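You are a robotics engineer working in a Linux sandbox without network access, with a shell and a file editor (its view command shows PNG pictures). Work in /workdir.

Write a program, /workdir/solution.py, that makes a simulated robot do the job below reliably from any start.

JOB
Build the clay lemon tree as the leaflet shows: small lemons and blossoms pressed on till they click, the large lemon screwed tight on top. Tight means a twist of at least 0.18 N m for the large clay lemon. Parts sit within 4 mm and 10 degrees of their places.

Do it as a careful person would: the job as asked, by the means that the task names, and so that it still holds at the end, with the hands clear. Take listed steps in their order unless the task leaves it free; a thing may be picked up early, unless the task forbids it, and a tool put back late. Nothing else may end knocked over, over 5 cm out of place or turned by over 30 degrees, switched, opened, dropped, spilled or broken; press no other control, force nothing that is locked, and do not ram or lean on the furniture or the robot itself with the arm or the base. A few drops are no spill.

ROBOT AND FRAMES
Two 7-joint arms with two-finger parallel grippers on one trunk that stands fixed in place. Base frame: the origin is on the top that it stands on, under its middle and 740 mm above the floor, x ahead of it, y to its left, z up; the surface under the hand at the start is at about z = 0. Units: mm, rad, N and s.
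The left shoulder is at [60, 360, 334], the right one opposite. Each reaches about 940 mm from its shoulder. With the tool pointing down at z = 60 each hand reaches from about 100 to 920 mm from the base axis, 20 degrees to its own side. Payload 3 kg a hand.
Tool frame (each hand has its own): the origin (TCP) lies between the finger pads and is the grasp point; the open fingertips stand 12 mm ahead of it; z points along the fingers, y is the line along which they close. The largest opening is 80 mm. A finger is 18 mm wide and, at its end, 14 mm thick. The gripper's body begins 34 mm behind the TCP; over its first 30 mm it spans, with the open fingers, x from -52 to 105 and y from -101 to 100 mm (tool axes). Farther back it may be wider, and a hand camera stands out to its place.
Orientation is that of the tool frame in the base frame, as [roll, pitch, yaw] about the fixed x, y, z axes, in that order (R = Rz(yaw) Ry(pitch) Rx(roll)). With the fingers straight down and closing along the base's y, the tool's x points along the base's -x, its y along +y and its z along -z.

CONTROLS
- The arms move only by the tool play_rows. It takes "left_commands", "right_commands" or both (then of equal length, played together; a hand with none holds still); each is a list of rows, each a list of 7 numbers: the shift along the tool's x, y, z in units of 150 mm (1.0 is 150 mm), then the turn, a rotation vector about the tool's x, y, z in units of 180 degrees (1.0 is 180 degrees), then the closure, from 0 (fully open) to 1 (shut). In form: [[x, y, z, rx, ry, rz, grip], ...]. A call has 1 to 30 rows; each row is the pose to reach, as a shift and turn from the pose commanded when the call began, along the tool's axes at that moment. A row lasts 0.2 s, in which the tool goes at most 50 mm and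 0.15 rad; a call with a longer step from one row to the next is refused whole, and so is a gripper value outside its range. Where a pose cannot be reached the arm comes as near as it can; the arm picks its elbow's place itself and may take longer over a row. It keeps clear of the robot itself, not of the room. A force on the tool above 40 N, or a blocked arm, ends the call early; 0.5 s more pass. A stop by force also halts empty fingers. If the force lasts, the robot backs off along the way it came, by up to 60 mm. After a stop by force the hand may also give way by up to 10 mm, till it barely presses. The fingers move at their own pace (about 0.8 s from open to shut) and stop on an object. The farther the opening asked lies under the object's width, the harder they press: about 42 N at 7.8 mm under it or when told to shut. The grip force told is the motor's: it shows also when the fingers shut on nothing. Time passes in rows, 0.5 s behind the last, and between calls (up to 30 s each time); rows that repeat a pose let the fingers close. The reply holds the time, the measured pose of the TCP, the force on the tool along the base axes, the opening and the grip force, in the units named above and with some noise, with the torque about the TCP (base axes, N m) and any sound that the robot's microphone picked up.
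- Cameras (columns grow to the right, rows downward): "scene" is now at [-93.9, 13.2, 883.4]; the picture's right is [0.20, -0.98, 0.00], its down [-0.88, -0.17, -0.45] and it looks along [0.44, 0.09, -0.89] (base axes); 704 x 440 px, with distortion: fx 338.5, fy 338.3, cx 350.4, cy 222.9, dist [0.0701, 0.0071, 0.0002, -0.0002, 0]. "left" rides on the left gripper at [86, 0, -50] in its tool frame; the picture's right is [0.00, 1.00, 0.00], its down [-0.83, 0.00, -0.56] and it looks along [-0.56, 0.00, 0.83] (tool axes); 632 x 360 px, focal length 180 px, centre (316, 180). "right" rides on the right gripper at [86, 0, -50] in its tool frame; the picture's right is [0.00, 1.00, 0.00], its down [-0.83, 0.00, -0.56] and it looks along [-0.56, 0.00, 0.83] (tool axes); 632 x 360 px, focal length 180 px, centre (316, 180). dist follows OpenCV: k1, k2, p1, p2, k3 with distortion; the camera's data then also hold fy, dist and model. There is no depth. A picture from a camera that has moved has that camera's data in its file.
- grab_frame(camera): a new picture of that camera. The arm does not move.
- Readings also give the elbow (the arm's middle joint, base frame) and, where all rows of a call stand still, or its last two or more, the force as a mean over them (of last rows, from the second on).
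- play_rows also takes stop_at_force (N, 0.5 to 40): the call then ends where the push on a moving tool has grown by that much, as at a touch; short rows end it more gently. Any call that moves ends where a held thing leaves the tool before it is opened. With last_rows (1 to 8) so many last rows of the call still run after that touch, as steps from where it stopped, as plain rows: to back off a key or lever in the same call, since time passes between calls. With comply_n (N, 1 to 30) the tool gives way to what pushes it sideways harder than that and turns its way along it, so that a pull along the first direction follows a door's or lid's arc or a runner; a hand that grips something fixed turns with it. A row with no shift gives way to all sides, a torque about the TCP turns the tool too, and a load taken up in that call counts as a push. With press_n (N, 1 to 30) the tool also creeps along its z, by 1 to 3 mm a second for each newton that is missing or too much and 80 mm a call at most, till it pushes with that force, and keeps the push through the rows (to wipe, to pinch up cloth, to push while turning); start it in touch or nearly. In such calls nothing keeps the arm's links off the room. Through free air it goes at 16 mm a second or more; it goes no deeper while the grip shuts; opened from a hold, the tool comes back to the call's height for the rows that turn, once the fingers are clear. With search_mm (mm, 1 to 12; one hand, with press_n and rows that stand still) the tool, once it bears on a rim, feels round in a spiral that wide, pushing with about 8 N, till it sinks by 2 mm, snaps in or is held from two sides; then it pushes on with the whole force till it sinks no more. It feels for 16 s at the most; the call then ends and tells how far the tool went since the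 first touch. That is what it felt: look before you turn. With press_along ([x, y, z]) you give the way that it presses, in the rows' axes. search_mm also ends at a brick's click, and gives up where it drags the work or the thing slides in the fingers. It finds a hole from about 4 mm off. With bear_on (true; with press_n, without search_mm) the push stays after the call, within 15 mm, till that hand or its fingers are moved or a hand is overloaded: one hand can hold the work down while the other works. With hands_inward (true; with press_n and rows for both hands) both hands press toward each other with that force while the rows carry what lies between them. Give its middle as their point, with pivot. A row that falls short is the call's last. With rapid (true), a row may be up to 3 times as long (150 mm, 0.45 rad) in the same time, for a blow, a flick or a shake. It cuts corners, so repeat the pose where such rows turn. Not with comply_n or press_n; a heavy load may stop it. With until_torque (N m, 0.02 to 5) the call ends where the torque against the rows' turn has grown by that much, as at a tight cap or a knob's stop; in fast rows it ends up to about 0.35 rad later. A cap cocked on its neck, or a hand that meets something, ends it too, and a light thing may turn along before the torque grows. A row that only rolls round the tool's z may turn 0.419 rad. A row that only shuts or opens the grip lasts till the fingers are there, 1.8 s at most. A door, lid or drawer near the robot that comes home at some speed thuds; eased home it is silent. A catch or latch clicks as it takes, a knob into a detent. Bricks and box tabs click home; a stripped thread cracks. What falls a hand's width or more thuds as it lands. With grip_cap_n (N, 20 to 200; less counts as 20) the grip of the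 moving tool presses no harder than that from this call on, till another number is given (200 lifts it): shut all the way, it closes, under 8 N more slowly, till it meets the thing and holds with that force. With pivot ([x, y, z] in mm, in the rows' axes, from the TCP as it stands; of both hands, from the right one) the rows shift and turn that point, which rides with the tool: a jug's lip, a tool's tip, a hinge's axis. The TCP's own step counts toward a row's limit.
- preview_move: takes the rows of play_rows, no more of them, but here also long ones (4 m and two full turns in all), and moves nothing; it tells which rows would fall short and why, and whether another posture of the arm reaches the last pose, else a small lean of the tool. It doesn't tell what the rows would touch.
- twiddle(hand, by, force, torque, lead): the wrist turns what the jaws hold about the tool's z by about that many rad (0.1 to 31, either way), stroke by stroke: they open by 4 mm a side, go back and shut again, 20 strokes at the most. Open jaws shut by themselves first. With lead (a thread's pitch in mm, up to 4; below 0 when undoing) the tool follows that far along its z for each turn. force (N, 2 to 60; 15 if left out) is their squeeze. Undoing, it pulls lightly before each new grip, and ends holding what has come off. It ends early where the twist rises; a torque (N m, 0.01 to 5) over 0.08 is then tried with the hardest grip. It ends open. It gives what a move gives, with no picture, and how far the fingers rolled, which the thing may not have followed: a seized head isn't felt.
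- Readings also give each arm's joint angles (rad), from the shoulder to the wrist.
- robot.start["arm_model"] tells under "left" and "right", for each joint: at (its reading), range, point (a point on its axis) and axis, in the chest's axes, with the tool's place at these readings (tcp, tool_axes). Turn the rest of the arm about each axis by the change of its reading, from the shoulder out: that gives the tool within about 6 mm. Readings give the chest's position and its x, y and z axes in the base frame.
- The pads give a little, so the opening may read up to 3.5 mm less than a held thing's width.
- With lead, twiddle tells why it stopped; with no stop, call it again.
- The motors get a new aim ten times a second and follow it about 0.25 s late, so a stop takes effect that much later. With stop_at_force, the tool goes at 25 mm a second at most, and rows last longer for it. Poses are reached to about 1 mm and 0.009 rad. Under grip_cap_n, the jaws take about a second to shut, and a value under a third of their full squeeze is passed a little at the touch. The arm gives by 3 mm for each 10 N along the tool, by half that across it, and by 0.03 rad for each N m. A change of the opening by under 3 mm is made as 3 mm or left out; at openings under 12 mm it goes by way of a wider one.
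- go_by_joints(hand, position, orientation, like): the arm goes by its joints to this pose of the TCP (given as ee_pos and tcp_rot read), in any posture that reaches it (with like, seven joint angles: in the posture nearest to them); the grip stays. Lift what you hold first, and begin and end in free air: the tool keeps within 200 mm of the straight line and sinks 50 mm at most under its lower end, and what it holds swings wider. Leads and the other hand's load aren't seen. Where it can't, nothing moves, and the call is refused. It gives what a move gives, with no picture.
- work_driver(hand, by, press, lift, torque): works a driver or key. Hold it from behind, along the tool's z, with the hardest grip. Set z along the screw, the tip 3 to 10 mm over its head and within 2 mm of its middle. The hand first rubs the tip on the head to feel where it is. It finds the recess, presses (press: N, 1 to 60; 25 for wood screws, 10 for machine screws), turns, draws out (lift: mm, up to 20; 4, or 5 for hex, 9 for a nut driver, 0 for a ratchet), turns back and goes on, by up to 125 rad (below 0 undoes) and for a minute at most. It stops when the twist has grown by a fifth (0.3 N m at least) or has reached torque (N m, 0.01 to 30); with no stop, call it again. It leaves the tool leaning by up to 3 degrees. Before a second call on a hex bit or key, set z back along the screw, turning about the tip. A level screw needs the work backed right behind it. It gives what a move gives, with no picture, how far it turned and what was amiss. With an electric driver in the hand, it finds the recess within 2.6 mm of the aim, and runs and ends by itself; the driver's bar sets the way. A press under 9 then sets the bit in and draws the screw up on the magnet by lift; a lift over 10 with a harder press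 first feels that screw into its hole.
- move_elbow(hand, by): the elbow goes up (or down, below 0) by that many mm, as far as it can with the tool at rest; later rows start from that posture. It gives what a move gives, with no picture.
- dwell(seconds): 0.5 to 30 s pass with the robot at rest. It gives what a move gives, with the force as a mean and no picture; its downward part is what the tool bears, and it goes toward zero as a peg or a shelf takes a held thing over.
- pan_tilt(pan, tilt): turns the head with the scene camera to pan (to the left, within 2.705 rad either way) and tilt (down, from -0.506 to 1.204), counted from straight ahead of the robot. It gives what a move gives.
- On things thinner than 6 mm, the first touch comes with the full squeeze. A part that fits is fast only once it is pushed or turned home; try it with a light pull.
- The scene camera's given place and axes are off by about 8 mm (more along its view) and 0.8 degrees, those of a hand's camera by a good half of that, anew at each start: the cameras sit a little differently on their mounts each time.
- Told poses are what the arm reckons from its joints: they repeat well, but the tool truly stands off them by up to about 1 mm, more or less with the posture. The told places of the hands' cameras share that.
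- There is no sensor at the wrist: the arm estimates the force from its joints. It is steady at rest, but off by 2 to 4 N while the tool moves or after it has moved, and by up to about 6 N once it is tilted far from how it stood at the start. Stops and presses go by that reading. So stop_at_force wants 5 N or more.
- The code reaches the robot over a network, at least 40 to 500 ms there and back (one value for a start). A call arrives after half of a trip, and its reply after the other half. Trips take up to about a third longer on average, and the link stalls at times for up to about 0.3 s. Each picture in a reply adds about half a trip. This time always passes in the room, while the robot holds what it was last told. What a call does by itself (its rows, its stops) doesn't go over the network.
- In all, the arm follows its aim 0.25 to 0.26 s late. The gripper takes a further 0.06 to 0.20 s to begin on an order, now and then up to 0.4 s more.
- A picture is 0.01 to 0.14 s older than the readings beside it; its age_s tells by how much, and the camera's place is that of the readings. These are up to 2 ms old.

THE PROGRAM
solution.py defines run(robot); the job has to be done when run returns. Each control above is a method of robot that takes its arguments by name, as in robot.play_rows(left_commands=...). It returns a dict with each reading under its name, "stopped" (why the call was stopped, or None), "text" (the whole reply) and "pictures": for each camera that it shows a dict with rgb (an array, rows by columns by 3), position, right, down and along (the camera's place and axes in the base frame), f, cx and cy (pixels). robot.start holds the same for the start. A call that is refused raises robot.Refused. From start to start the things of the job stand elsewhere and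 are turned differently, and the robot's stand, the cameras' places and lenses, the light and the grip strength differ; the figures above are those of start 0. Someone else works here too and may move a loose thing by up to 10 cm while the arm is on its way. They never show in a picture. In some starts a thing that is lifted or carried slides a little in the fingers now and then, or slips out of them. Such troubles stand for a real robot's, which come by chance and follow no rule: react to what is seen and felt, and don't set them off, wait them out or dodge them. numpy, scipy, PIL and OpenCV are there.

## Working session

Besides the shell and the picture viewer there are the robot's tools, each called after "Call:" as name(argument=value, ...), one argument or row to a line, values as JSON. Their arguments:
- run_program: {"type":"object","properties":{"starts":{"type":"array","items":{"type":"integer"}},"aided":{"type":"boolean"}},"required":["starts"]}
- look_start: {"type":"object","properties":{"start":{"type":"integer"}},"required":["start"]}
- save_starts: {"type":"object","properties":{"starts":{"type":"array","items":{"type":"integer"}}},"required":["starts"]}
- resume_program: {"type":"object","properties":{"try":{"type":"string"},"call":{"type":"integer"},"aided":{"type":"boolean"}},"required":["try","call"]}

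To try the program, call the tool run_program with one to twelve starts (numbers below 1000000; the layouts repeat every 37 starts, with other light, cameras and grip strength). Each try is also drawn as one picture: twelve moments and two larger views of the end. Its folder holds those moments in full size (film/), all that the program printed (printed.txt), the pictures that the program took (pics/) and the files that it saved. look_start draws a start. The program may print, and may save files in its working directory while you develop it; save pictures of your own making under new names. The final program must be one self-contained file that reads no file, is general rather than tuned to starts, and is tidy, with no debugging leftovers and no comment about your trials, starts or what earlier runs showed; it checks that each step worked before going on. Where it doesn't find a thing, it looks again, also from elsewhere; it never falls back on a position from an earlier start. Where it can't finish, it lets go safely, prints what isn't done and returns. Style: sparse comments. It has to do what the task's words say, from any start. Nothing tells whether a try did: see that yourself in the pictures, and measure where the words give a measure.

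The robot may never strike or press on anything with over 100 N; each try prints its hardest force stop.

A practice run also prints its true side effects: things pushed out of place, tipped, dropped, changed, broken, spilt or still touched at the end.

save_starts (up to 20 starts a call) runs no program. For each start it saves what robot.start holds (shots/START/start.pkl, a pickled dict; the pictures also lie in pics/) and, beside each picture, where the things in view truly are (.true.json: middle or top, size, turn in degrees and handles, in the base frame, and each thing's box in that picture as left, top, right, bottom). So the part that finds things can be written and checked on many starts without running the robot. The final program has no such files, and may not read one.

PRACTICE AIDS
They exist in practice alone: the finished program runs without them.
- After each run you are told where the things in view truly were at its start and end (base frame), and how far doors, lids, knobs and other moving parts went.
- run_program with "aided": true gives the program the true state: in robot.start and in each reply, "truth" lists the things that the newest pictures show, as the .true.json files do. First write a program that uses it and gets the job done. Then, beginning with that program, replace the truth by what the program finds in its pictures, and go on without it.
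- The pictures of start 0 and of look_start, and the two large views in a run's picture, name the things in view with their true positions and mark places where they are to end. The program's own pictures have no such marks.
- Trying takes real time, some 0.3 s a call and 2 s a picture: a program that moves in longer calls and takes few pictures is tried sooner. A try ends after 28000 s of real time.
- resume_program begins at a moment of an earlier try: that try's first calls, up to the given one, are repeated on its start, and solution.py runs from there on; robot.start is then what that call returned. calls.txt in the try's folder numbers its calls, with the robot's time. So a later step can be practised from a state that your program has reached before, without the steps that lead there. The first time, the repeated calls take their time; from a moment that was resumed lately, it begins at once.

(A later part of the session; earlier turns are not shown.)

View /tmp/m.png

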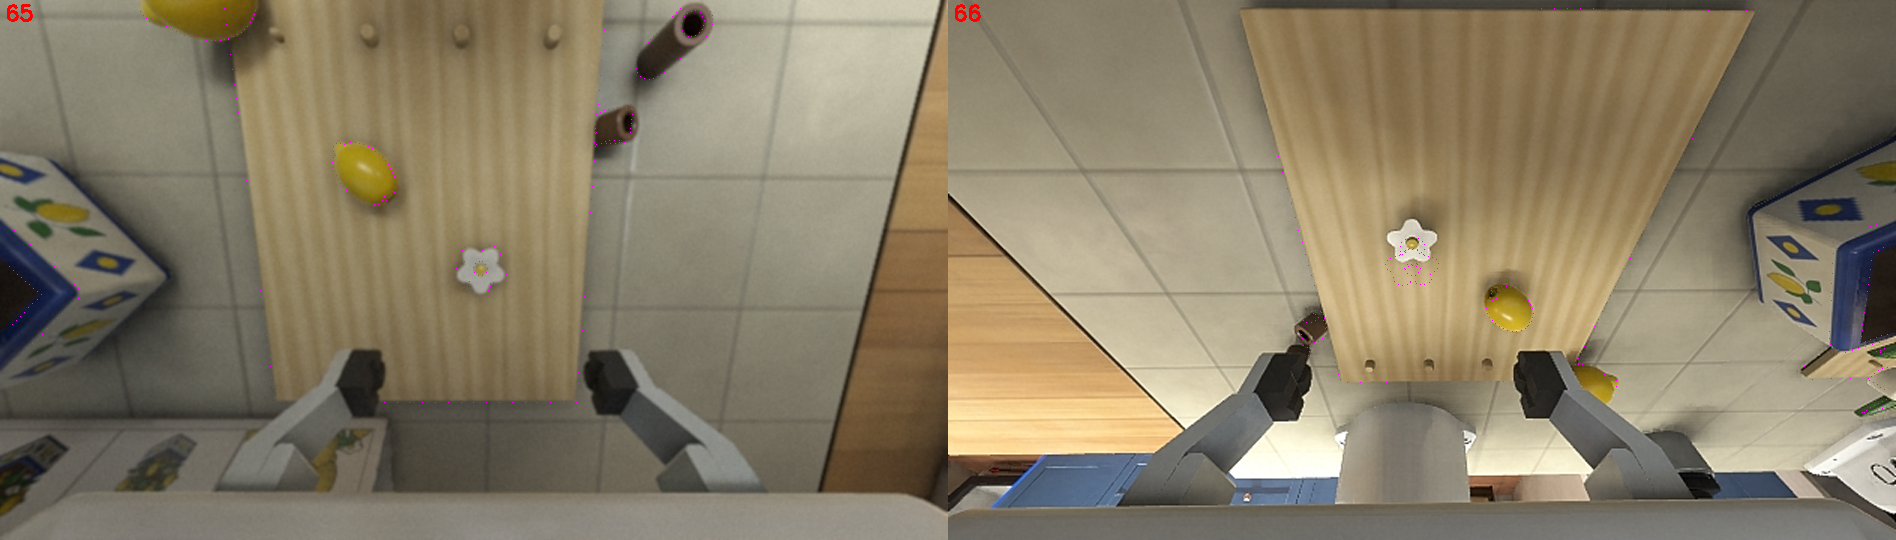

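```bash
cd /workdir && wc -l src/*.py
```

```text
   160 src/a_geom.py
    47 src/b_kin.py
   131 src/c_world.py
   278 src/d_arm.py
    59 src/e_calib.py
   156 src/f_shapes.py
   146 src/g_fit.py
   218 src/h_plan.py
   205 src/i_find.py
   164 src/j_rig.py
   417 src/k_build.py
  1981 total
Context 4: dev/sim.py N.. = offline planning run (kinematics only; dev/lay/N.pkl real surveys, else truth); dev/ed.py has sub()/between() edit helpers. trace.py writes ckN.pkl checkpoints.
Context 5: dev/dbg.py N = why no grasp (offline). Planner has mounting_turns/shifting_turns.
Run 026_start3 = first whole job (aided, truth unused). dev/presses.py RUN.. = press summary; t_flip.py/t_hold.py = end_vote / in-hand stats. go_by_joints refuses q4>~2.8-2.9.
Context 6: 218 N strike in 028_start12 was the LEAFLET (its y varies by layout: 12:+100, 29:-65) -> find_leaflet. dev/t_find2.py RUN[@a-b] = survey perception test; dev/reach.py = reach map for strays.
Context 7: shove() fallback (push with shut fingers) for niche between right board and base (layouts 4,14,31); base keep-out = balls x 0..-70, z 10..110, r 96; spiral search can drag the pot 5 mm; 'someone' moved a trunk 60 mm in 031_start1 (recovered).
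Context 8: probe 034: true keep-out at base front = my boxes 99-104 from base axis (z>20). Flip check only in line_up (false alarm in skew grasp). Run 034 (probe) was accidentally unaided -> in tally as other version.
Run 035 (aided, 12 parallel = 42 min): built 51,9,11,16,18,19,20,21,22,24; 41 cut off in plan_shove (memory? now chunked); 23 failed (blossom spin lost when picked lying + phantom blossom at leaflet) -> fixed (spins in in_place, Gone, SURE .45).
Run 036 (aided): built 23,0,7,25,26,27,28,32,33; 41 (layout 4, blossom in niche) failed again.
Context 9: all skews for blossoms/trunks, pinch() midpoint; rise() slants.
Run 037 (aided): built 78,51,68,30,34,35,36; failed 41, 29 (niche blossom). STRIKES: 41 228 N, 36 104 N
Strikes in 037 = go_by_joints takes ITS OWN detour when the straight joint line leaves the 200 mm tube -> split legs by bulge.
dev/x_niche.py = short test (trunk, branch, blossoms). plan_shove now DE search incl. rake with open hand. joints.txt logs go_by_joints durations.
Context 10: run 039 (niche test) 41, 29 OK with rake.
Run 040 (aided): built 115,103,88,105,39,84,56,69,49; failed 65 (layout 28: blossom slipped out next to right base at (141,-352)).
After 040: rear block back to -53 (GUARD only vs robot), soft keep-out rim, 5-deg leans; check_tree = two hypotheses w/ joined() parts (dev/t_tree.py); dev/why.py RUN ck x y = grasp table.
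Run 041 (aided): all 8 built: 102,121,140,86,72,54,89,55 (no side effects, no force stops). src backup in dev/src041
```

```bash
cd /workdir && cat src/a_geom.py src/b_kin.py src/c_world.py
```

```text
"""Builds the clay lemon tree with two arms, guided by the hand cameras."""
import contextlib
import itertools
import warnings
from dataclasses import dataclass, field, replace

import cv2
import numpy as np
from scipy import ndimage
from scipy.optimize import differential_evolution
from scipy.sparse.csgraph import dijkstra
from scipy.spatial.transform import Rotation

X, Y, Z = np.eye(3)
DOWN = np.diag([-1.0, 1.0, -1.0])
deg = np.radians
warnings.filterwarnings('ignore', 'Gimbal lock')


class Trouble(Exception):
    """A step did not work; it may be tried again."""


class NoWay(Trouble):
    """A move could not be planned; nothing was touched."""


class Gone(Trouble):
    """A part is not where it was believed to be."""


# ---------------------------------------------------------------- geometry

def unit(v):
    v = np.asarray(v, float)
    return v / np.maximum(np.linalg.norm(v, axis=-1, keepdims=True), 1e-12)


def norm(v):
    return np.sqrt(np.einsum('...i,...i', v, v))


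def turn(v):
    return Rotation.from_rotvec(v).as_matrix()


def turn_of(R):
    return Rotation.from_matrix(R).as_rotvec()


def angle(a, b):
    return np.arccos(np.clip(unit(a) @ unit(b), -1, 1))


def heading(a):
    return np.array([np.cos(a), np.sin(a), 0.0])


def swing(a, b):
    """The shortest turn that takes direction a to b."""
    n = np.cross(a, b)
    if norm(n) < 1e-9:
        n = np.cross(a, X if abs(a[0]) < 0.9 else Y)
    return turn(unit(n) * angle(a, b))


def tool_axes(yaw, lean=0.0):
    """Fingers down, the camera towards yaw + pi; a positive lean tips the wrist towards yaw."""
    return turn(Z * yaw) @ turn(Y * lean) @ DOWN


class Pose:
    def __init__(self, p=(0, 0, 0), R=None):
        self.p = np.array(p, float)
        self.R = np.eye(3) if R is None else np.array(R, float)

    def __matmul__(self, other):
        if isinstance(other, Pose):
            return Pose(self.p + self.R @ other.p, self.R @ other.R)
        return np.asarray(other, float) @ self.R.T + self.p

    def inv(self):
        return Pose(-self.R.T @ self.p, self.R.T)

    def moved(self, shift):
        return Pose(self.p + shift, self.R)

    def turned(self, rotvec, about=None):
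        about = self.p if about is None else about
        R = turn(rotvec)
        return Pose(about + R @ (self.p - about), R @ self.R)

    @property
    def axis(self):
        return self.R[:, 2]

    @property
    def yaw(self):
        return np.arctan2(self.R[1, 0], self.R[0, 0])


def level_frame(pose):
    """The same axis and origin, spun so that y is level."""
    across = np.cross(Z, pose.axis)
    y = unit(across) if norm(across) > 0.05 else unit(Y - pose.axis * pose.axis[1])
    return Pose(pose.p, np.column_stack([np.cross(y, pose.axis), y, pose.axis]))


class View:
    """A picture with the pose of its camera (x right, y down, z along)."""

    def __init__(self, picture):
        self.rgb = np.ascontiguousarray(picture['rgb'][..., :3])
        self.f, self.centre = picture['f'], np.array([picture['cx'], picture['cy']], float) - 0.5
        if 'dist' in picture:
            K = np.array([[self.f, 0, self.centre[0]], [0, picture.get('fy', self.f), self.centre[1]], [0, 0, 1]])
            square = K.copy()
            square[1, 1] = self.f
            self.rgb = cv2.undistort(self.rgb, K, np.array(picture['dist'], float), None, square)
        axes = np.column_stack([picture[k] for k in ('right', 'down', 'along')])
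        self.told = Pose(picture['position'], Rotation.from_matrix(axes).as_matrix())
        self.smooth = cv2.GaussianBlur(self.rgb.astype(np.float32), (0, 0), 0.5)
        self.usual = cv2.medianBlur(self.rgb, 41)
        self.size = np.array(self.rgb.shape[1::-1])
        self.fingers, self.screens = [], []
        self.adjust(Pose(), np.ones(3))

    def adjust(self, correction, balance):
        self.pose, self.balance, self.maps = self.told @ correction, balance, {}
        self.cover = np.full(self.rgb.shape[:2], np.inf, np.float32)
        for points in self.fingers:
            self.screen(points, 0.0)
        for points in self.screens:
            self.screen(points)

    def screen(self, points, depth=None):
        """Marks what lies behind the convex body with these corners as hidden."""
        depths = self.depth(points)
        if depths.min() > 5:
            mask = np.zeros(self.cover.shape, np.uint8)
            cv2.fillConvexPoly(mask, cv2.convexHull(np.int32(np.round(self.project(points)))), 1)
            np.minimum(self.cover, depths.mean() if depth is None else depth, self.cover, where=mask > 0)

    def depth(self, points):
        return (np.asarray(points) - self.pose.p) @ self.pose.axis

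    def project(self, points):
        c = (np.asarray(points) - self.pose.p) @ self.pose.R
        return c[..., :2] / np.maximum(c[..., 2:], 1e-3) * self.f + self.centre

    def at_height(self, pixels, z):
        xy = (np.asarray(pixels, float) - self.centre) / self.f
        ray = np.concatenate([xy, np.ones_like(xy[..., :1])], -1) @ self.pose.R.T
        return self.pose.p + ray * ((z - self.pose.p[2]) / np.minimum(ray[..., 2:], -1e-3))

    def sees(self, points, pixels=None, margin=5):
        pixels = self.project(points) if pixels is None else pixels
        inside = np.all((pixels >= margin) & (pixels <= self.size - 1 - margin), -1)
        at = np.clip(pixels + 0.5, 0, self.size - 1).astype(int)
        return inside & (self.depth(points) < self.cover[at[..., 1], at[..., 0]])

# ---------------------------------------------------------------- kinematics

class Chain:
    """Forward and inverse kinematics of one arm, for many postures at once."""

    def __init__(self, model, chest):
        self.at = np.array(model['at'])
        self.low, self.high = np.array(model['range']).T
        self.points = chest @ np.array(model['point'])
        self.axes = unit(np.array(model['axis']) @ chest.R.T)
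        self.tool = chest @ Pose(model['tcp'], Rotation.from_matrix(np.array(model['tool_axes']).T).as_matrix())
        self.skew = np.array([np.cross(np.eye(3), a) for a in self.axes])

    def forward(self, q):
        """Tool places and axes, and the joints' points and axes."""
        change = np.atleast_2d(q) - self.at
        R, p = np.tile(np.eye(3), (len(change), 1, 1)), np.zeros((len(change), 3))
        points, axes = [], []
        for i, K in enumerate(self.skew):
            points.append(R @ self.points[i] + p)
            axes.append(R @ self.axes[i])
            a = change[:, i, None, None]
            R = R @ (np.eye(3) + np.sin(a) * K + (1 - np.cos(a)) * (K @ K))
            p = points[-1] - R @ self.points[i]
        return R @ self.tool.p + p, R @ self.tool.R, np.stack(points, 1), np.stack(axes, 1)

    def inverse(self, p, R, seed, steps=40):
        """Postures near the seeds that keep off the joint limits, and which of them reach their pose."""
        q = np.array(seed, float)
        low, high = self.low + 0.06, self.high - 0.06
        for step in range(steps + 1):
            at, axes_now, points, axes = self.forward(q)
            error = np.hstack([(p - at) / 300, turn_of(R @ axes_now.transpose(0, 2, 1))])
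            if step == steps:
                break
            J = np.concatenate([np.cross(axes, at[:, None] - points) / 300, axes], 2)
            inverse = J @ np.linalg.inv(J.transpose(0, 2, 1) @ J + 1e-3 * np.eye(6))
            relief = 0.4 * (np.maximum(low + 0.3 - q, 0) - np.maximum(q - high + 0.3, 0)) * (step < steps - 6)
            change = relief + np.einsum('nij,nj->ni', inverse, error - np.einsum('nij,ni->nj', J, relief))
            change *= np.minimum(1, 0.4 / np.maximum(np.abs(change).max(1, keepdims=True), 1e-9))
            q = np.clip(q + change, low, high)
        return q, norm(error) < 3e-3

    def slack(self, q):
        return np.minimum(q - self.low, self.high - q).min(-1)


# ---------------------------------------------------------------- room and clearances

BOARD_TOP, POT_HALF, POT_TOP, ROD_TOP = 9.0, 55.0, 60.0, 200.0
LEAFLET_WIDTH = 436.0
CORNERS = np.array(list(itertools.product((-1, 1), repeat=3)))
NO_BALLS = np.zeros((0, 4))


def balls(points, radius):
    points = np.reshape(points, (-1, 3))
    return np.column_stack([points, np.broadcast_to(radius, len(points))])


def chain_of_balls(a, b, radius, spacing=None):
    count = int(np.ceil(norm(np.subtract(b, a)) / (spacing or radius))) + 1
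    return balls(np.linspace(a, b, count), radius)


def place_balls(pose, local):
    return balls(pose @ local[:, :3], local[:, 3])


def ball_corners(ball):
    return ball[:3] + ball[3] * unit([c for c in itertools.product((-1, 0, 1), repeat=3) if any(c)])


def box_distance(points, half):
    d = [np.abs(points[..., k]) - np.asarray(half)[..., k] for k in range(3)]
    return np.sqrt(sum(np.maximum(c, 0) ** 2 for c in d)) + np.minimum(np.maximum(np.maximum(d[0], d[1]), d[2]), 0)


def hand_boxes(gap):
    """Middles, half sizes and roundings of boxes that cover a hand, in its tool frame."""
    boxes = [(-20, 20, -101, 101, -52, -34, 2), (-26, 26, -101, 101, -77, -48, 2), (-32, 32, -101, 101, -104, -72, 6),
             (-53, -26, -17, 17, -85, -47, 4), (75, 113, -15, 15, -87, -47, 12), (28, 58, -6, 6, -104, -78, 5),
             (52, 84, -6, 6, -92, -64, 5), (-11, 11, -gap / 2, gap / 2, -36, -28, 1), (-30, 30, -92, 92, -148, -100, 15), (-50, 50, -50, 50, -305, -92, 40)]
    for inner, outer, back, front, wide in ((0, 14.5, -9, 12, 9), (4, 21, -18, -7, 10), (8, 28, -36, -16, 11)):
        boxes += [(-wide, wide, gap / 2 + inner, gap / 2 + outer, back, front, 1),
                  (-wide, wide, -gap / 2 - outer, -gap / 2 - inner, back, front, 1)]
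    boxes = np.array(boxes, float)
    low, high, rounding = boxes[:, 0:6:2], boxes[:, 1:6:2], boxes[:, 6]
    return (low + high) / 2, (high - low) / 2 - rounding[:, None], rounding


def box_gaps(p, R, gap, obstacles):
    """Least distance between the hand at each pose and the balls."""
    middles, halves, rounding = map(np.float32, hand_boxes(gap))
    least = np.full(len(p), 1e3)
    obstacles = obstacles[norm(obstacles[:, :3] - p.mean(0)) - obstacles[:, 3] < norm(p - p.mean(0)).max() + 340]
    local = np.float32((obstacles[None, :, :3] - p[:, None]) @ R)
    near = box_distance(local - (30, 0, -140), (90, 105, 165)) - obstacles[:, 3] < 30
    poses, which = np.nonzero(near)
    d = box_distance(local[poses, which][:, None] - middles, halves) - rounding
    np.minimum.at(least, poses, d.min(1) - obstacles[which, 3])
    return least


class Room:
    """What stands still: the tiled top with its near left corner, the walls, the leaflet, the boards and the pot."""

    def __init__(self):
        self.corner = np.array([-150.0, 650.0, 0.0])
        self.leaflet = (-600.0, 600.0)
        self.boards = []
        self.pot = None

    def floor(self, points):
        """Height of the table or of a board under these points."""
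        z = np.zeros(np.shape(points)[:-1])
        for board in self.boards:
            z[np.all(np.abs(board.pose.inv() @ points)[..., :2] < board.shape.half[:2], -1)] = BOARD_TOP
        return z

    def wall_distance(self, points):
        x, y, z = np.moveaxis(points - self.corner, -1, 0)
        window = np.hypot(np.maximum(757 - x, 0), np.maximum(195 - z, 0))
        leaflet = np.maximum.reduce([(588 - x) * 0.86 + z * 0.51, z - 270, self.leaflet[0] - points[..., 1], points[..., 1] - self.leaflet[1]]) - 3
        counter = np.maximum(-40 - y, z - 150)
        shelf = np.maximum.reduce([-80 - y, 500 - x, 330 - z])
        door = np.hypot(np.maximum(x + 90, 0), np.maximum(y + 1100, 0))
        return np.minimum.reduce([778 - x, y + 1182, window, leaflet, counter, shelf, door])

    def distance(self, points):
        d = np.minimum(self.wall_distance(points), points[..., 2])
        for board in self.boards:
            d = np.minimum(d, box_distance(board.pose.inv() @ points, board.shape.half))
        if self.pot:
            d = np.minimum(d, box_distance(self.pot.pose.inv() @ points, (POT_HALF, POT_HALF, POT_TOP)))
        return d

    def edges(self):
        """Balls along the rod, the pegs and the edges that could reach between the corners of the hand."""
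        leaflet = [chain_of_balls(self.corner * X + (590, y, 0), self.corner * X + (750, y, 262), 12) for y in self.leaflet]
        return np.vstack(leaflet + [part.balls for part in self.boards + [self.pot] if part])

    def hand_gaps(self, p, R, gap, obstacles, load=NO_BALLS):
        """Least distance of the hand, and of its load, from the room and the obstacles at each pose."""
        if len(p) > 100:
            return np.concatenate([self.hand_gaps(p[k:k + 100], R[k:k + 100], gap, obstacles, load) for k in range(0, len(p), 100)])
        middles, halves, rounding = hand_boxes(gap)
        corners = balls(middles[:, None] + CORNERS * halves[:, None], np.repeat(rounding, 8))
        corners = np.vstack([corners, load])
        points = corners[:, :3] @ R.transpose(0, 2, 1) + p[:, None]
        least = np.minimum((self.distance(points) - corners[:, 3]).min(1), box_gaps(p, R, gap, obstacles))
        if len(load):
            least = np.minimum(least, ball_gaps(points[:, -len(load):], load[:, 3], obstacles))
        return least


def ball_gaps(points, radii, obstacles):
    """Least distance between each set of balls and the obstacles."""
    low, high = points.min((0, 1)) - radii.max() - 40, points.max((0, 1)) + radii.max() + 40
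    obstacles = obstacles[np.all((obstacles[:, :3] + obstacles[:, 3:] > low) & (obstacles[:, :3] - obstacles[:, 3:] < high), 1)]
    if not len(obstacles):
        return np.full(len(points), 1e3)
    squares = (points ** 2).sum(-1)[..., None] + (obstacles[:, :3] ** 2).sum(-1) - 2 * points @ obstacles[:, :3].T
    return (np.sqrt(np.maximum(squares, 0)) - radii[:, None] - obstacles[:, 3]).min((1, 2))


LINK_RADII = np.array([58] * 4 + [64] * 3 + [58] * 3 + [60, 58] + [42, 38] + [56, 54])
ELBOW, FOREARM = 7, 12


def link_points(points, axes, side):
    """Middles of balls that cover the shoulder, the upper arm, the elbow, the forearm and the wrist."""
    shoulder, bend, elbow, wrist = points[:, 1], points[:, 2], points[:, 3], points[:, 5]
    upper = [shoulder + axes[:, 1] * k for k in (-72, -30, 30, 72)] + [shoulder + (bend - shoulder) * k for k in (0.35, 0.6, 0.85)]
    root = wrist - axes[:, 4] * np.einsum('ni,ni->n', wrist - elbow, axes[:, 4])[:, None]
    fore = [root + (wrist - root) * k - axes[:, 5] * side * out for k, out in ((0.2, 0), (0.42, 8), (0.62, 50), (0.8, 82), (1, 0), (1, 76))]
    return np.stack(upper + [elbow + axes[:, 3] * k for k in (-54, 0, 54)] + fore, 1)
```

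```bash
cd /workdir && cat src/d_arm.py
```

```text
# ---------------------------------------------------------------- an arm

OPEN = 80.0
REST = np.array([0, -0.7, 0, 1.85, 0, 1.95, -0.4])
# Points just behind the hand that the robot also keeps clear of itself.
GUARD = balls(list(itertools.product([-58], (-17, 0, 17), (-45, -85))), 0)


def shortest_path(lengths, free, tries):
    """The shortest path from node 0 to node 1; its edges are checked only when they are needed."""
    checked = set()
    for _ in range(tries):
        before, path = dijkstra(lengths, indices=0, return_predecessors=True)[1], [1]
        while path[0] > 0:
            path.insert(0, before[path[0]])
        if path[0] < 0:
            break
        for a, b in zip(path, path[1:]):
            if (a, b) not in checked and not free(a, b):
                lengths[a, b] = lengths[b, a] = 0
                break
            checked.add((a, b))
        else:
            return path


class Arm:
    def __init__(self, rig, name):
        self.rig, self.name = rig, name
        start = rig.robot.start
        self.chain = Chain(start['arm_model'][name], Pose(start['chest position'], np.array(start['chest axes']).T))
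        self.shoulder = self.chain.points[0]
        self.side = np.sign(self.shoulder[1])
        self.closure = 1 - min(self.gap / OPEN, 1) if self.gap < 78 else 0.0
        self.correction, self.balance = Pose(), np.ones(3)
        self.mount = self.pose.inv() @ View(start['pictures'][name]).told
        self.held, self.width, self.heard = None, 0.0, ''
        self.failed, self.refused = [], []
        self.column = self.column_balls()
        self.resting = self.body(REST)

    def reading(self, key):
        return self.rig.state[f'{self.name}_{key}']

    @property
    def pose(self):
        return Pose(self.reading('ee_pos'), Rotation.from_euler('xyz', self.reading('tcp_rot')).as_matrix())

    @property
    def q(self):
        return np.array(self.reading('joint angles'))

    @property
    def gap(self):
        return self.reading('finger_gap')

    @property
    def other(self):
        return self.rig.arms[self.rig.arms[0] is self]

    @property
    def load(self):
        return self.held.balls if self.held else NO_BALLS

    @property
    def parked(self):
        return np.abs(self.q - REST).max() < 0.2

    def distrust(self, tool):
        """The cost of a tool pose for being like one that has failed."""
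        likeness = [max(norm(tool.p - t.p) / 15, norm(turn_of(tool.R @ t.R.T)) / 0.35) for t in self.failed if norm(tool.p - t.p) < 15]
        return sum(np.inf if k < 0.3 else 4.0 for k in likeness if k < 1)

    def look(self):
        self.still()
        view = View(self.rig.robot.grab_frame(camera=self.name)['pictures'][self.name])
        view.fingers = hand_screens(self.pose, self.gap)
        view.screens = [ball_corners(ball) for arm in self.rig.arms for ball in arm.links()]
        if self.rig.room.pot:
            view.screens.append(self.rig.room.pot.pose @ POT_BODY)
        view.adjust(self.correction, self.balance)
        return view

    def aim(self, target, distance, yaw, lean):
        """The tool pose from which the camera sees the target in the middle of its picture."""
        R = tool_axes(yaw, lean)
        return Pose(target - R @ (self.mount.p + self.mount.axis * distance), R)

    # clearances

    def column_balls(self):
        """Balls that cover what the hand must keep off on the robot's own stand."""
        foot = self.shoulder * (X + Y)
        base = [chain_of_balls(foot + (x, 0, 10), foot + (x, 0, 135), radius, 21) for x, radius in ((0, 99), (-35, 96), (-70, 96))]
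        return np.vstack([chain_of_balls(foot + Z * 130, self.shoulder, 60, 25), *base, balls(foot + Z * 35, 104),
                          chain_of_balls((15, 0, 20), (15, 0, 70), 55, 25), chain_of_balls((-10, 0, 90), (-60, 0, 800), 42, 35),
                          balls((-90, 0, 880), 110), *(chain_of_balls((x, 0, 40), (x - 50, 0, 760), 42, 120) for x in (-130, -250))])

    def links(self, q=None):
        points, axes = self.chain.forward(self.q if q is None else q)[2:]
        stand = chain_of_balls(self.shoulder * (X + Y) + Z * 20, self.shoulder, 62, 45)
        return np.vstack([balls(link_points(points, axes, self.side)[0], LINK_RADII), stand])

    def body(self, q):
        p, R = self.chain.forward(q)[:2]
        hand = [(0, y, -75, 48) for y in (-70, 0, 70)] + [(0, y, -10, 30) for y in (-35, 35)] + [(92, 0, -67, 25)]
        hand += [(0, 0, z, 55) for z in (-130, -190, -250)]
        return np.vstack([self.links(q), place_balls(Pose(p[0], R[0]), np.array(hand))])

    def link_gaps(self, q, obstacles):
        """Least distance of the arm's links from the room, the obstacles and the robot itself."""
        p, R, points, axes = self.chain.forward(q)
        links = link_points(points, axes, self.side)
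        least = np.minimum((self.rig.room.distance(links) - LINK_RADII).min(1), ball_gaps(links, LINK_RADII, obstacles))
        least = np.minimum(least, ball_gaps(links, LINK_RADII, np.vstack([self.other.resting, self.other.column])) - 10)
        for posture in self.refused:
            least[np.abs(q - posture)[:, :6].max(1) < min(0.2, np.abs(self.q - posture)[:6].max() - 0.02)] = -np.inf
        return np.minimum(least, ball_gaps(links[:, FOREARM:], LINK_RADII[FOREARM:], self.column) - 5)

    def hand_gaps(self, p, R, gap, obstacles, load=NO_BALLS):
        """The zone that the robot guards around itself is known only roughly, so its rim counts as a tight fit."""
        other_stand = chain_of_balls(self.other.shoulder * (X + Y) + Z * 200, self.other.shoulder, 88, 25)
        zone, outer = np.vstack([self.column, self.other.column, self.other.resting + (0, 0, 0, 6), other_stand]), np.vstack([GUARD, load])
        own = np.minimum(box_gaps(p, R, gap, zone), ball_gaps(p[:, None] + outer[:, :3] @ R.transpose(0, 2, 1), outer[:, 3], zone))
        return np.minimum(np.interp(own, (-100, -6, 0, 1000), (-93, 1, 2, 1002)), self.rig.room.hand_gaps(p, R, gap, obstacles, load))

    def gaps(self, q, obstacles):
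        p, R = self.chain.forward(q)[:2]
        return np.minimum(self.hand_gaps(p, R, self.gap, obstacles, self.load), self.link_gaps(q, obstacles))

    def postures(self, ways, obstacles):
        """For each way, a list of tool poses, the best posture at its first pose and that posture's cost."""
        p, R = np.array([[t.p for t in way] for way in ways]), np.array([[t.R for t in way] for way in ways])
        bearing = -self.side * np.arctan2(*(p[:, 0] - self.shoulder).T[1::-1])
        swivels = [(s, r) for s in (-1.5, -0.7, 0, 0.7, 1.5) for r in (-2.7, -0.8, 1.1)]
        seeds = np.array([[self.q] + [(b + s, -0.3, -s * 0.8, 2.3, 0, 1.1, r) for s, r in swivels] for b in bearing])
        q = np.clip(seeds.reshape(-1, 7), self.chain.low + 0.1, self.chain.high - 0.1)
        cost, first = np.zeros(len(q)), None
        for k in range(p.shape[1]):
            before = q
            q, reached = self.chain.inverse(np.repeat(p[:, k], seeds.shape[1], 0), np.repeat(R[:, k], seeds.shape[1], 0),
                                            q, 12 if k else 40)
            first = first if k else q
            cost[~reached | (k > 0) & (np.abs(q - before).max(1) > 1.0)] = np.inf
            live = np.isfinite(cost)
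            if not live.any():
                break
            room = self.link_gaps(q[live], obstacles)
            strain = 12 * np.maximum(0.4 - self.chain.slack(q[live]), 0) + 0.06 * np.maximum(50 - room, 0)
            strain += 6 * np.maximum(0.3 - np.abs(q[live, 5] - np.pi), 0) + 4 * np.maximum(0.9 - q[live, 3], 0) + 15 * np.maximum(q[live, 3] - 2.72, 0)
            cost[live] = np.where(room < 12, np.inf, np.maximum(cost[live], strain))
        cost += 0.15 * norm((first - self.q) * (1, 1, 1, 1, 1, 1, 0.5)) + 0.3 * np.abs(first[:, 2]) + 0.2 * np.abs(first[:, 4])
        cost, first = cost.reshape(len(ways), -1), first.reshape(len(ways), -1, 7)
        best = cost.argmin(1)
        return first[np.arange(len(ways)), best], cost.min(1)

    # moves

    def rows(self, target, step=45.0):
        now = self.pose
        shift, spin = now.R.T @ (target.p - now.p), turn_of(now.R.T @ target.R)
        count = int(max(1, np.ceil(norm(shift) / step), np.ceil(norm(spin) / 0.14)))
        return [[*(shift * k / count / 150).tolist(), *(spin * k / count / np.pi).tolist(), self.closure] for k in range(1, count + 1)]

    def call(self, control, **arguments):
        reply = self.rig.call(control, **arguments)
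        self.heard += reply['text']
        return reply

    def play(self, rows, **options):
        return self.call('play_rows', **{self.name + '_commands': rows}, **options)

    def still(self, count=1, **options):
        return self.play([[0, 0, 0, 0, 0, 0, self.closure]] * count, **options)

    def line(self, target, step=45.0, within=2.5, **options):
        """Goes straight to the target; tells why it was stopped, if it was."""
        for _ in range(4):
            stopped = self.play(self.rows(target, step)[:30], **options)['stopped']
            if stopped or norm(self.pose.p - target.p) < within:
                return stopped
        if norm(self.pose.p - target.p) > 2.5:
            raise Trouble(f'the {self.name} arm fell short')

    def rise(self, height, **options):
        """Goes up; near an arm's base, it slants away from that as much as it has to."""
        away = min(((self.pose.p - arm.shoulder) * (X + Y) for arm in self.rig.arms), key=norm)
        *steep, last = [self.pose.moved(Z * height + unit(away) * slant) for slant in ((6, height / 2, height * 1.5) if norm(away) < 200 else (0,))]
        return self.line(next(filter(self.can_follow, steep), last), 16, **options)

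    def push(self, direction, force, rows, **options):
        return self.still(rows, press_n=force, press_along=(self.pose.R.T @ direction).tolist(), **options)

    def can_follow(self, target):
        rows = self.rows(target, max(10.0, norm(target.p - self.pose.p) / 29))
        return 'fall short' not in self.rig.robot.preview_move(**{self.name + '_commands': rows[:30]})['text']

    def set_gap(self, gap, **options):
        self.closure = float(np.clip(1 - gap / OPEN, 0, 1))
        return self.still(**options)

    def route(self, goal, obstacles):
        """Postures from here to the goal, joined by free straight lines of the joints."""
        ends = np.array([self.q, goal])
        end_gaps = self.gaps(ends, obstacles)

        def clear(q):
            near_ends = (end_gaps + 1.8 * room * np.abs(q[:, None] - ends).max(2)).min(1) - 3
            return self.gaps(q, obstacles) > np.minimum(room, near_ends)

        def free(a, b):
            q = np.linspace(graph[a], graph[b], int(np.abs(graph[b] - graph[a]).max() * 440 / room) + 3)
            return clear(q[2::5]).all() and clear(q).all()

        seeds = np.repeat([ends[0], ends.mean(0), goal], 4, 0)
        p, R = self.chain.forward(seeds)[:2]
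        lifts = np.tile([35, 80, 140, 220], 3)[:, None]
        inward = unit(((330, self.side * 150, 0) - p) * (X + Y)) * (lifts - 35) * 0.3
        nodes = np.vstack([self.chain.inverse(p + Z * lifts + inward, R, seeds, 12)[0], REST])
        for room, spread, count in ((22, 0, 0), (22, 0.4, 60), (22, 0.8, 200), (14, 0.2, 150), (9, 0.4, 200)):
            random = nodes[self.rig.random.integers(13, size=count)] + self.rig.random.normal(0, spread, (count, 7))
            nodes = np.vstack([nodes, np.clip(random, self.chain.low + 0.2, self.chain.high - 0.2)])
            wrist = self.chain.forward(nodes)[2][:, 5] - self.shoulder
            graph = np.vstack([ends, nodes[clear(nodes) & (wrist[:, 0] > -20) & (norm(wrist[:, :2]) > 140)]])
            path = shortest_path(norm(graph[:, None] - graph) ** (1 + 0.5 * (room < 20)) + 0.4, free, 40 + count)
            if path:
                return list(graph[path[1:]])
        raise NoWay(f'no free way for the {self.name} arm')

    def swing_to(self, q, target=None, splits=2):
        """Goes straight by the joints, in legs that give the robot no cause for a detour, and tells whether it got there."""
        p, R = self.chain.forward(np.linspace(self.q, q, 13))[:2]
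        if norm(p - np.linspace(p[0], p[-1], 13)).max() > 120 or p[:, 2].min() < min(p[0, 2], p[-1, 2]) - 30:
            return self.swing_to((self.q + q) / 2, None, splits) and self.swing_to(q, target, splits)
        target = target or Pose(p[-1], R[-1])
        try:
            reply = self.rig.call('go_by_joints', hand=self.name, position=target.p.tolist(), like=q.tolist(),
                                  orientation=Rotation.from_matrix(target.R).as_euler('xyz').tolist())
        except NoWay:
            if splits:
                return self.swing_to((self.q + q) / 2, None, splits - 1) and self.swing_to(q, target, splits - 1)
            if np.abs(q - REST).max() > 0.4:
                self.refused.append(q)
            return False
        if reply['stopped']:
            raise Trouble(f'move stopped: {reply["stopped"]}')
        return norm(self.links() - self.links(q))[ELBOW:].max() < 25

    def go_round(self, q, target=None):
        way = self.route(q, self.rig.obstacles())
        return all(self.swing_to(via) for via in way[:-1]) and self.swing_to(q, target)

    def travel(self, target, q=None, then=None):
        """Parks the other arm and goes to the target by a free way, in a posture from which it can go on."""
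        self.other.park()
        for attempt in range(3):
            if q is None or attempt:
                (q,), (cost,) = self.postures([[target, then or target]], self.rig.obstacles())
                if not np.isfinite(cost):
                    break
            if self.go_round(q, target):
                return
        raise NoWay(f'the {self.name} arm cannot reach {target.p.round()}')

    def park(self):
        if not self.parked and not any(self.go_round(REST) for _ in range(4)):
            raise NoWay(f'the {self.name} arm cannot be parked')

    def approach(self, option):
        """Goes to the option's approach pose, if it can go on from there; a failed option is not chosen again."""
        self.failed.append(option.tool)
        with contextlib.suppress(NoWay):
            self.travel(option.above, option.q, option.tool)
            if not option.way.any() or self.can_follow(option.tool):
                self.failed.pop()
                return True
        return False
```

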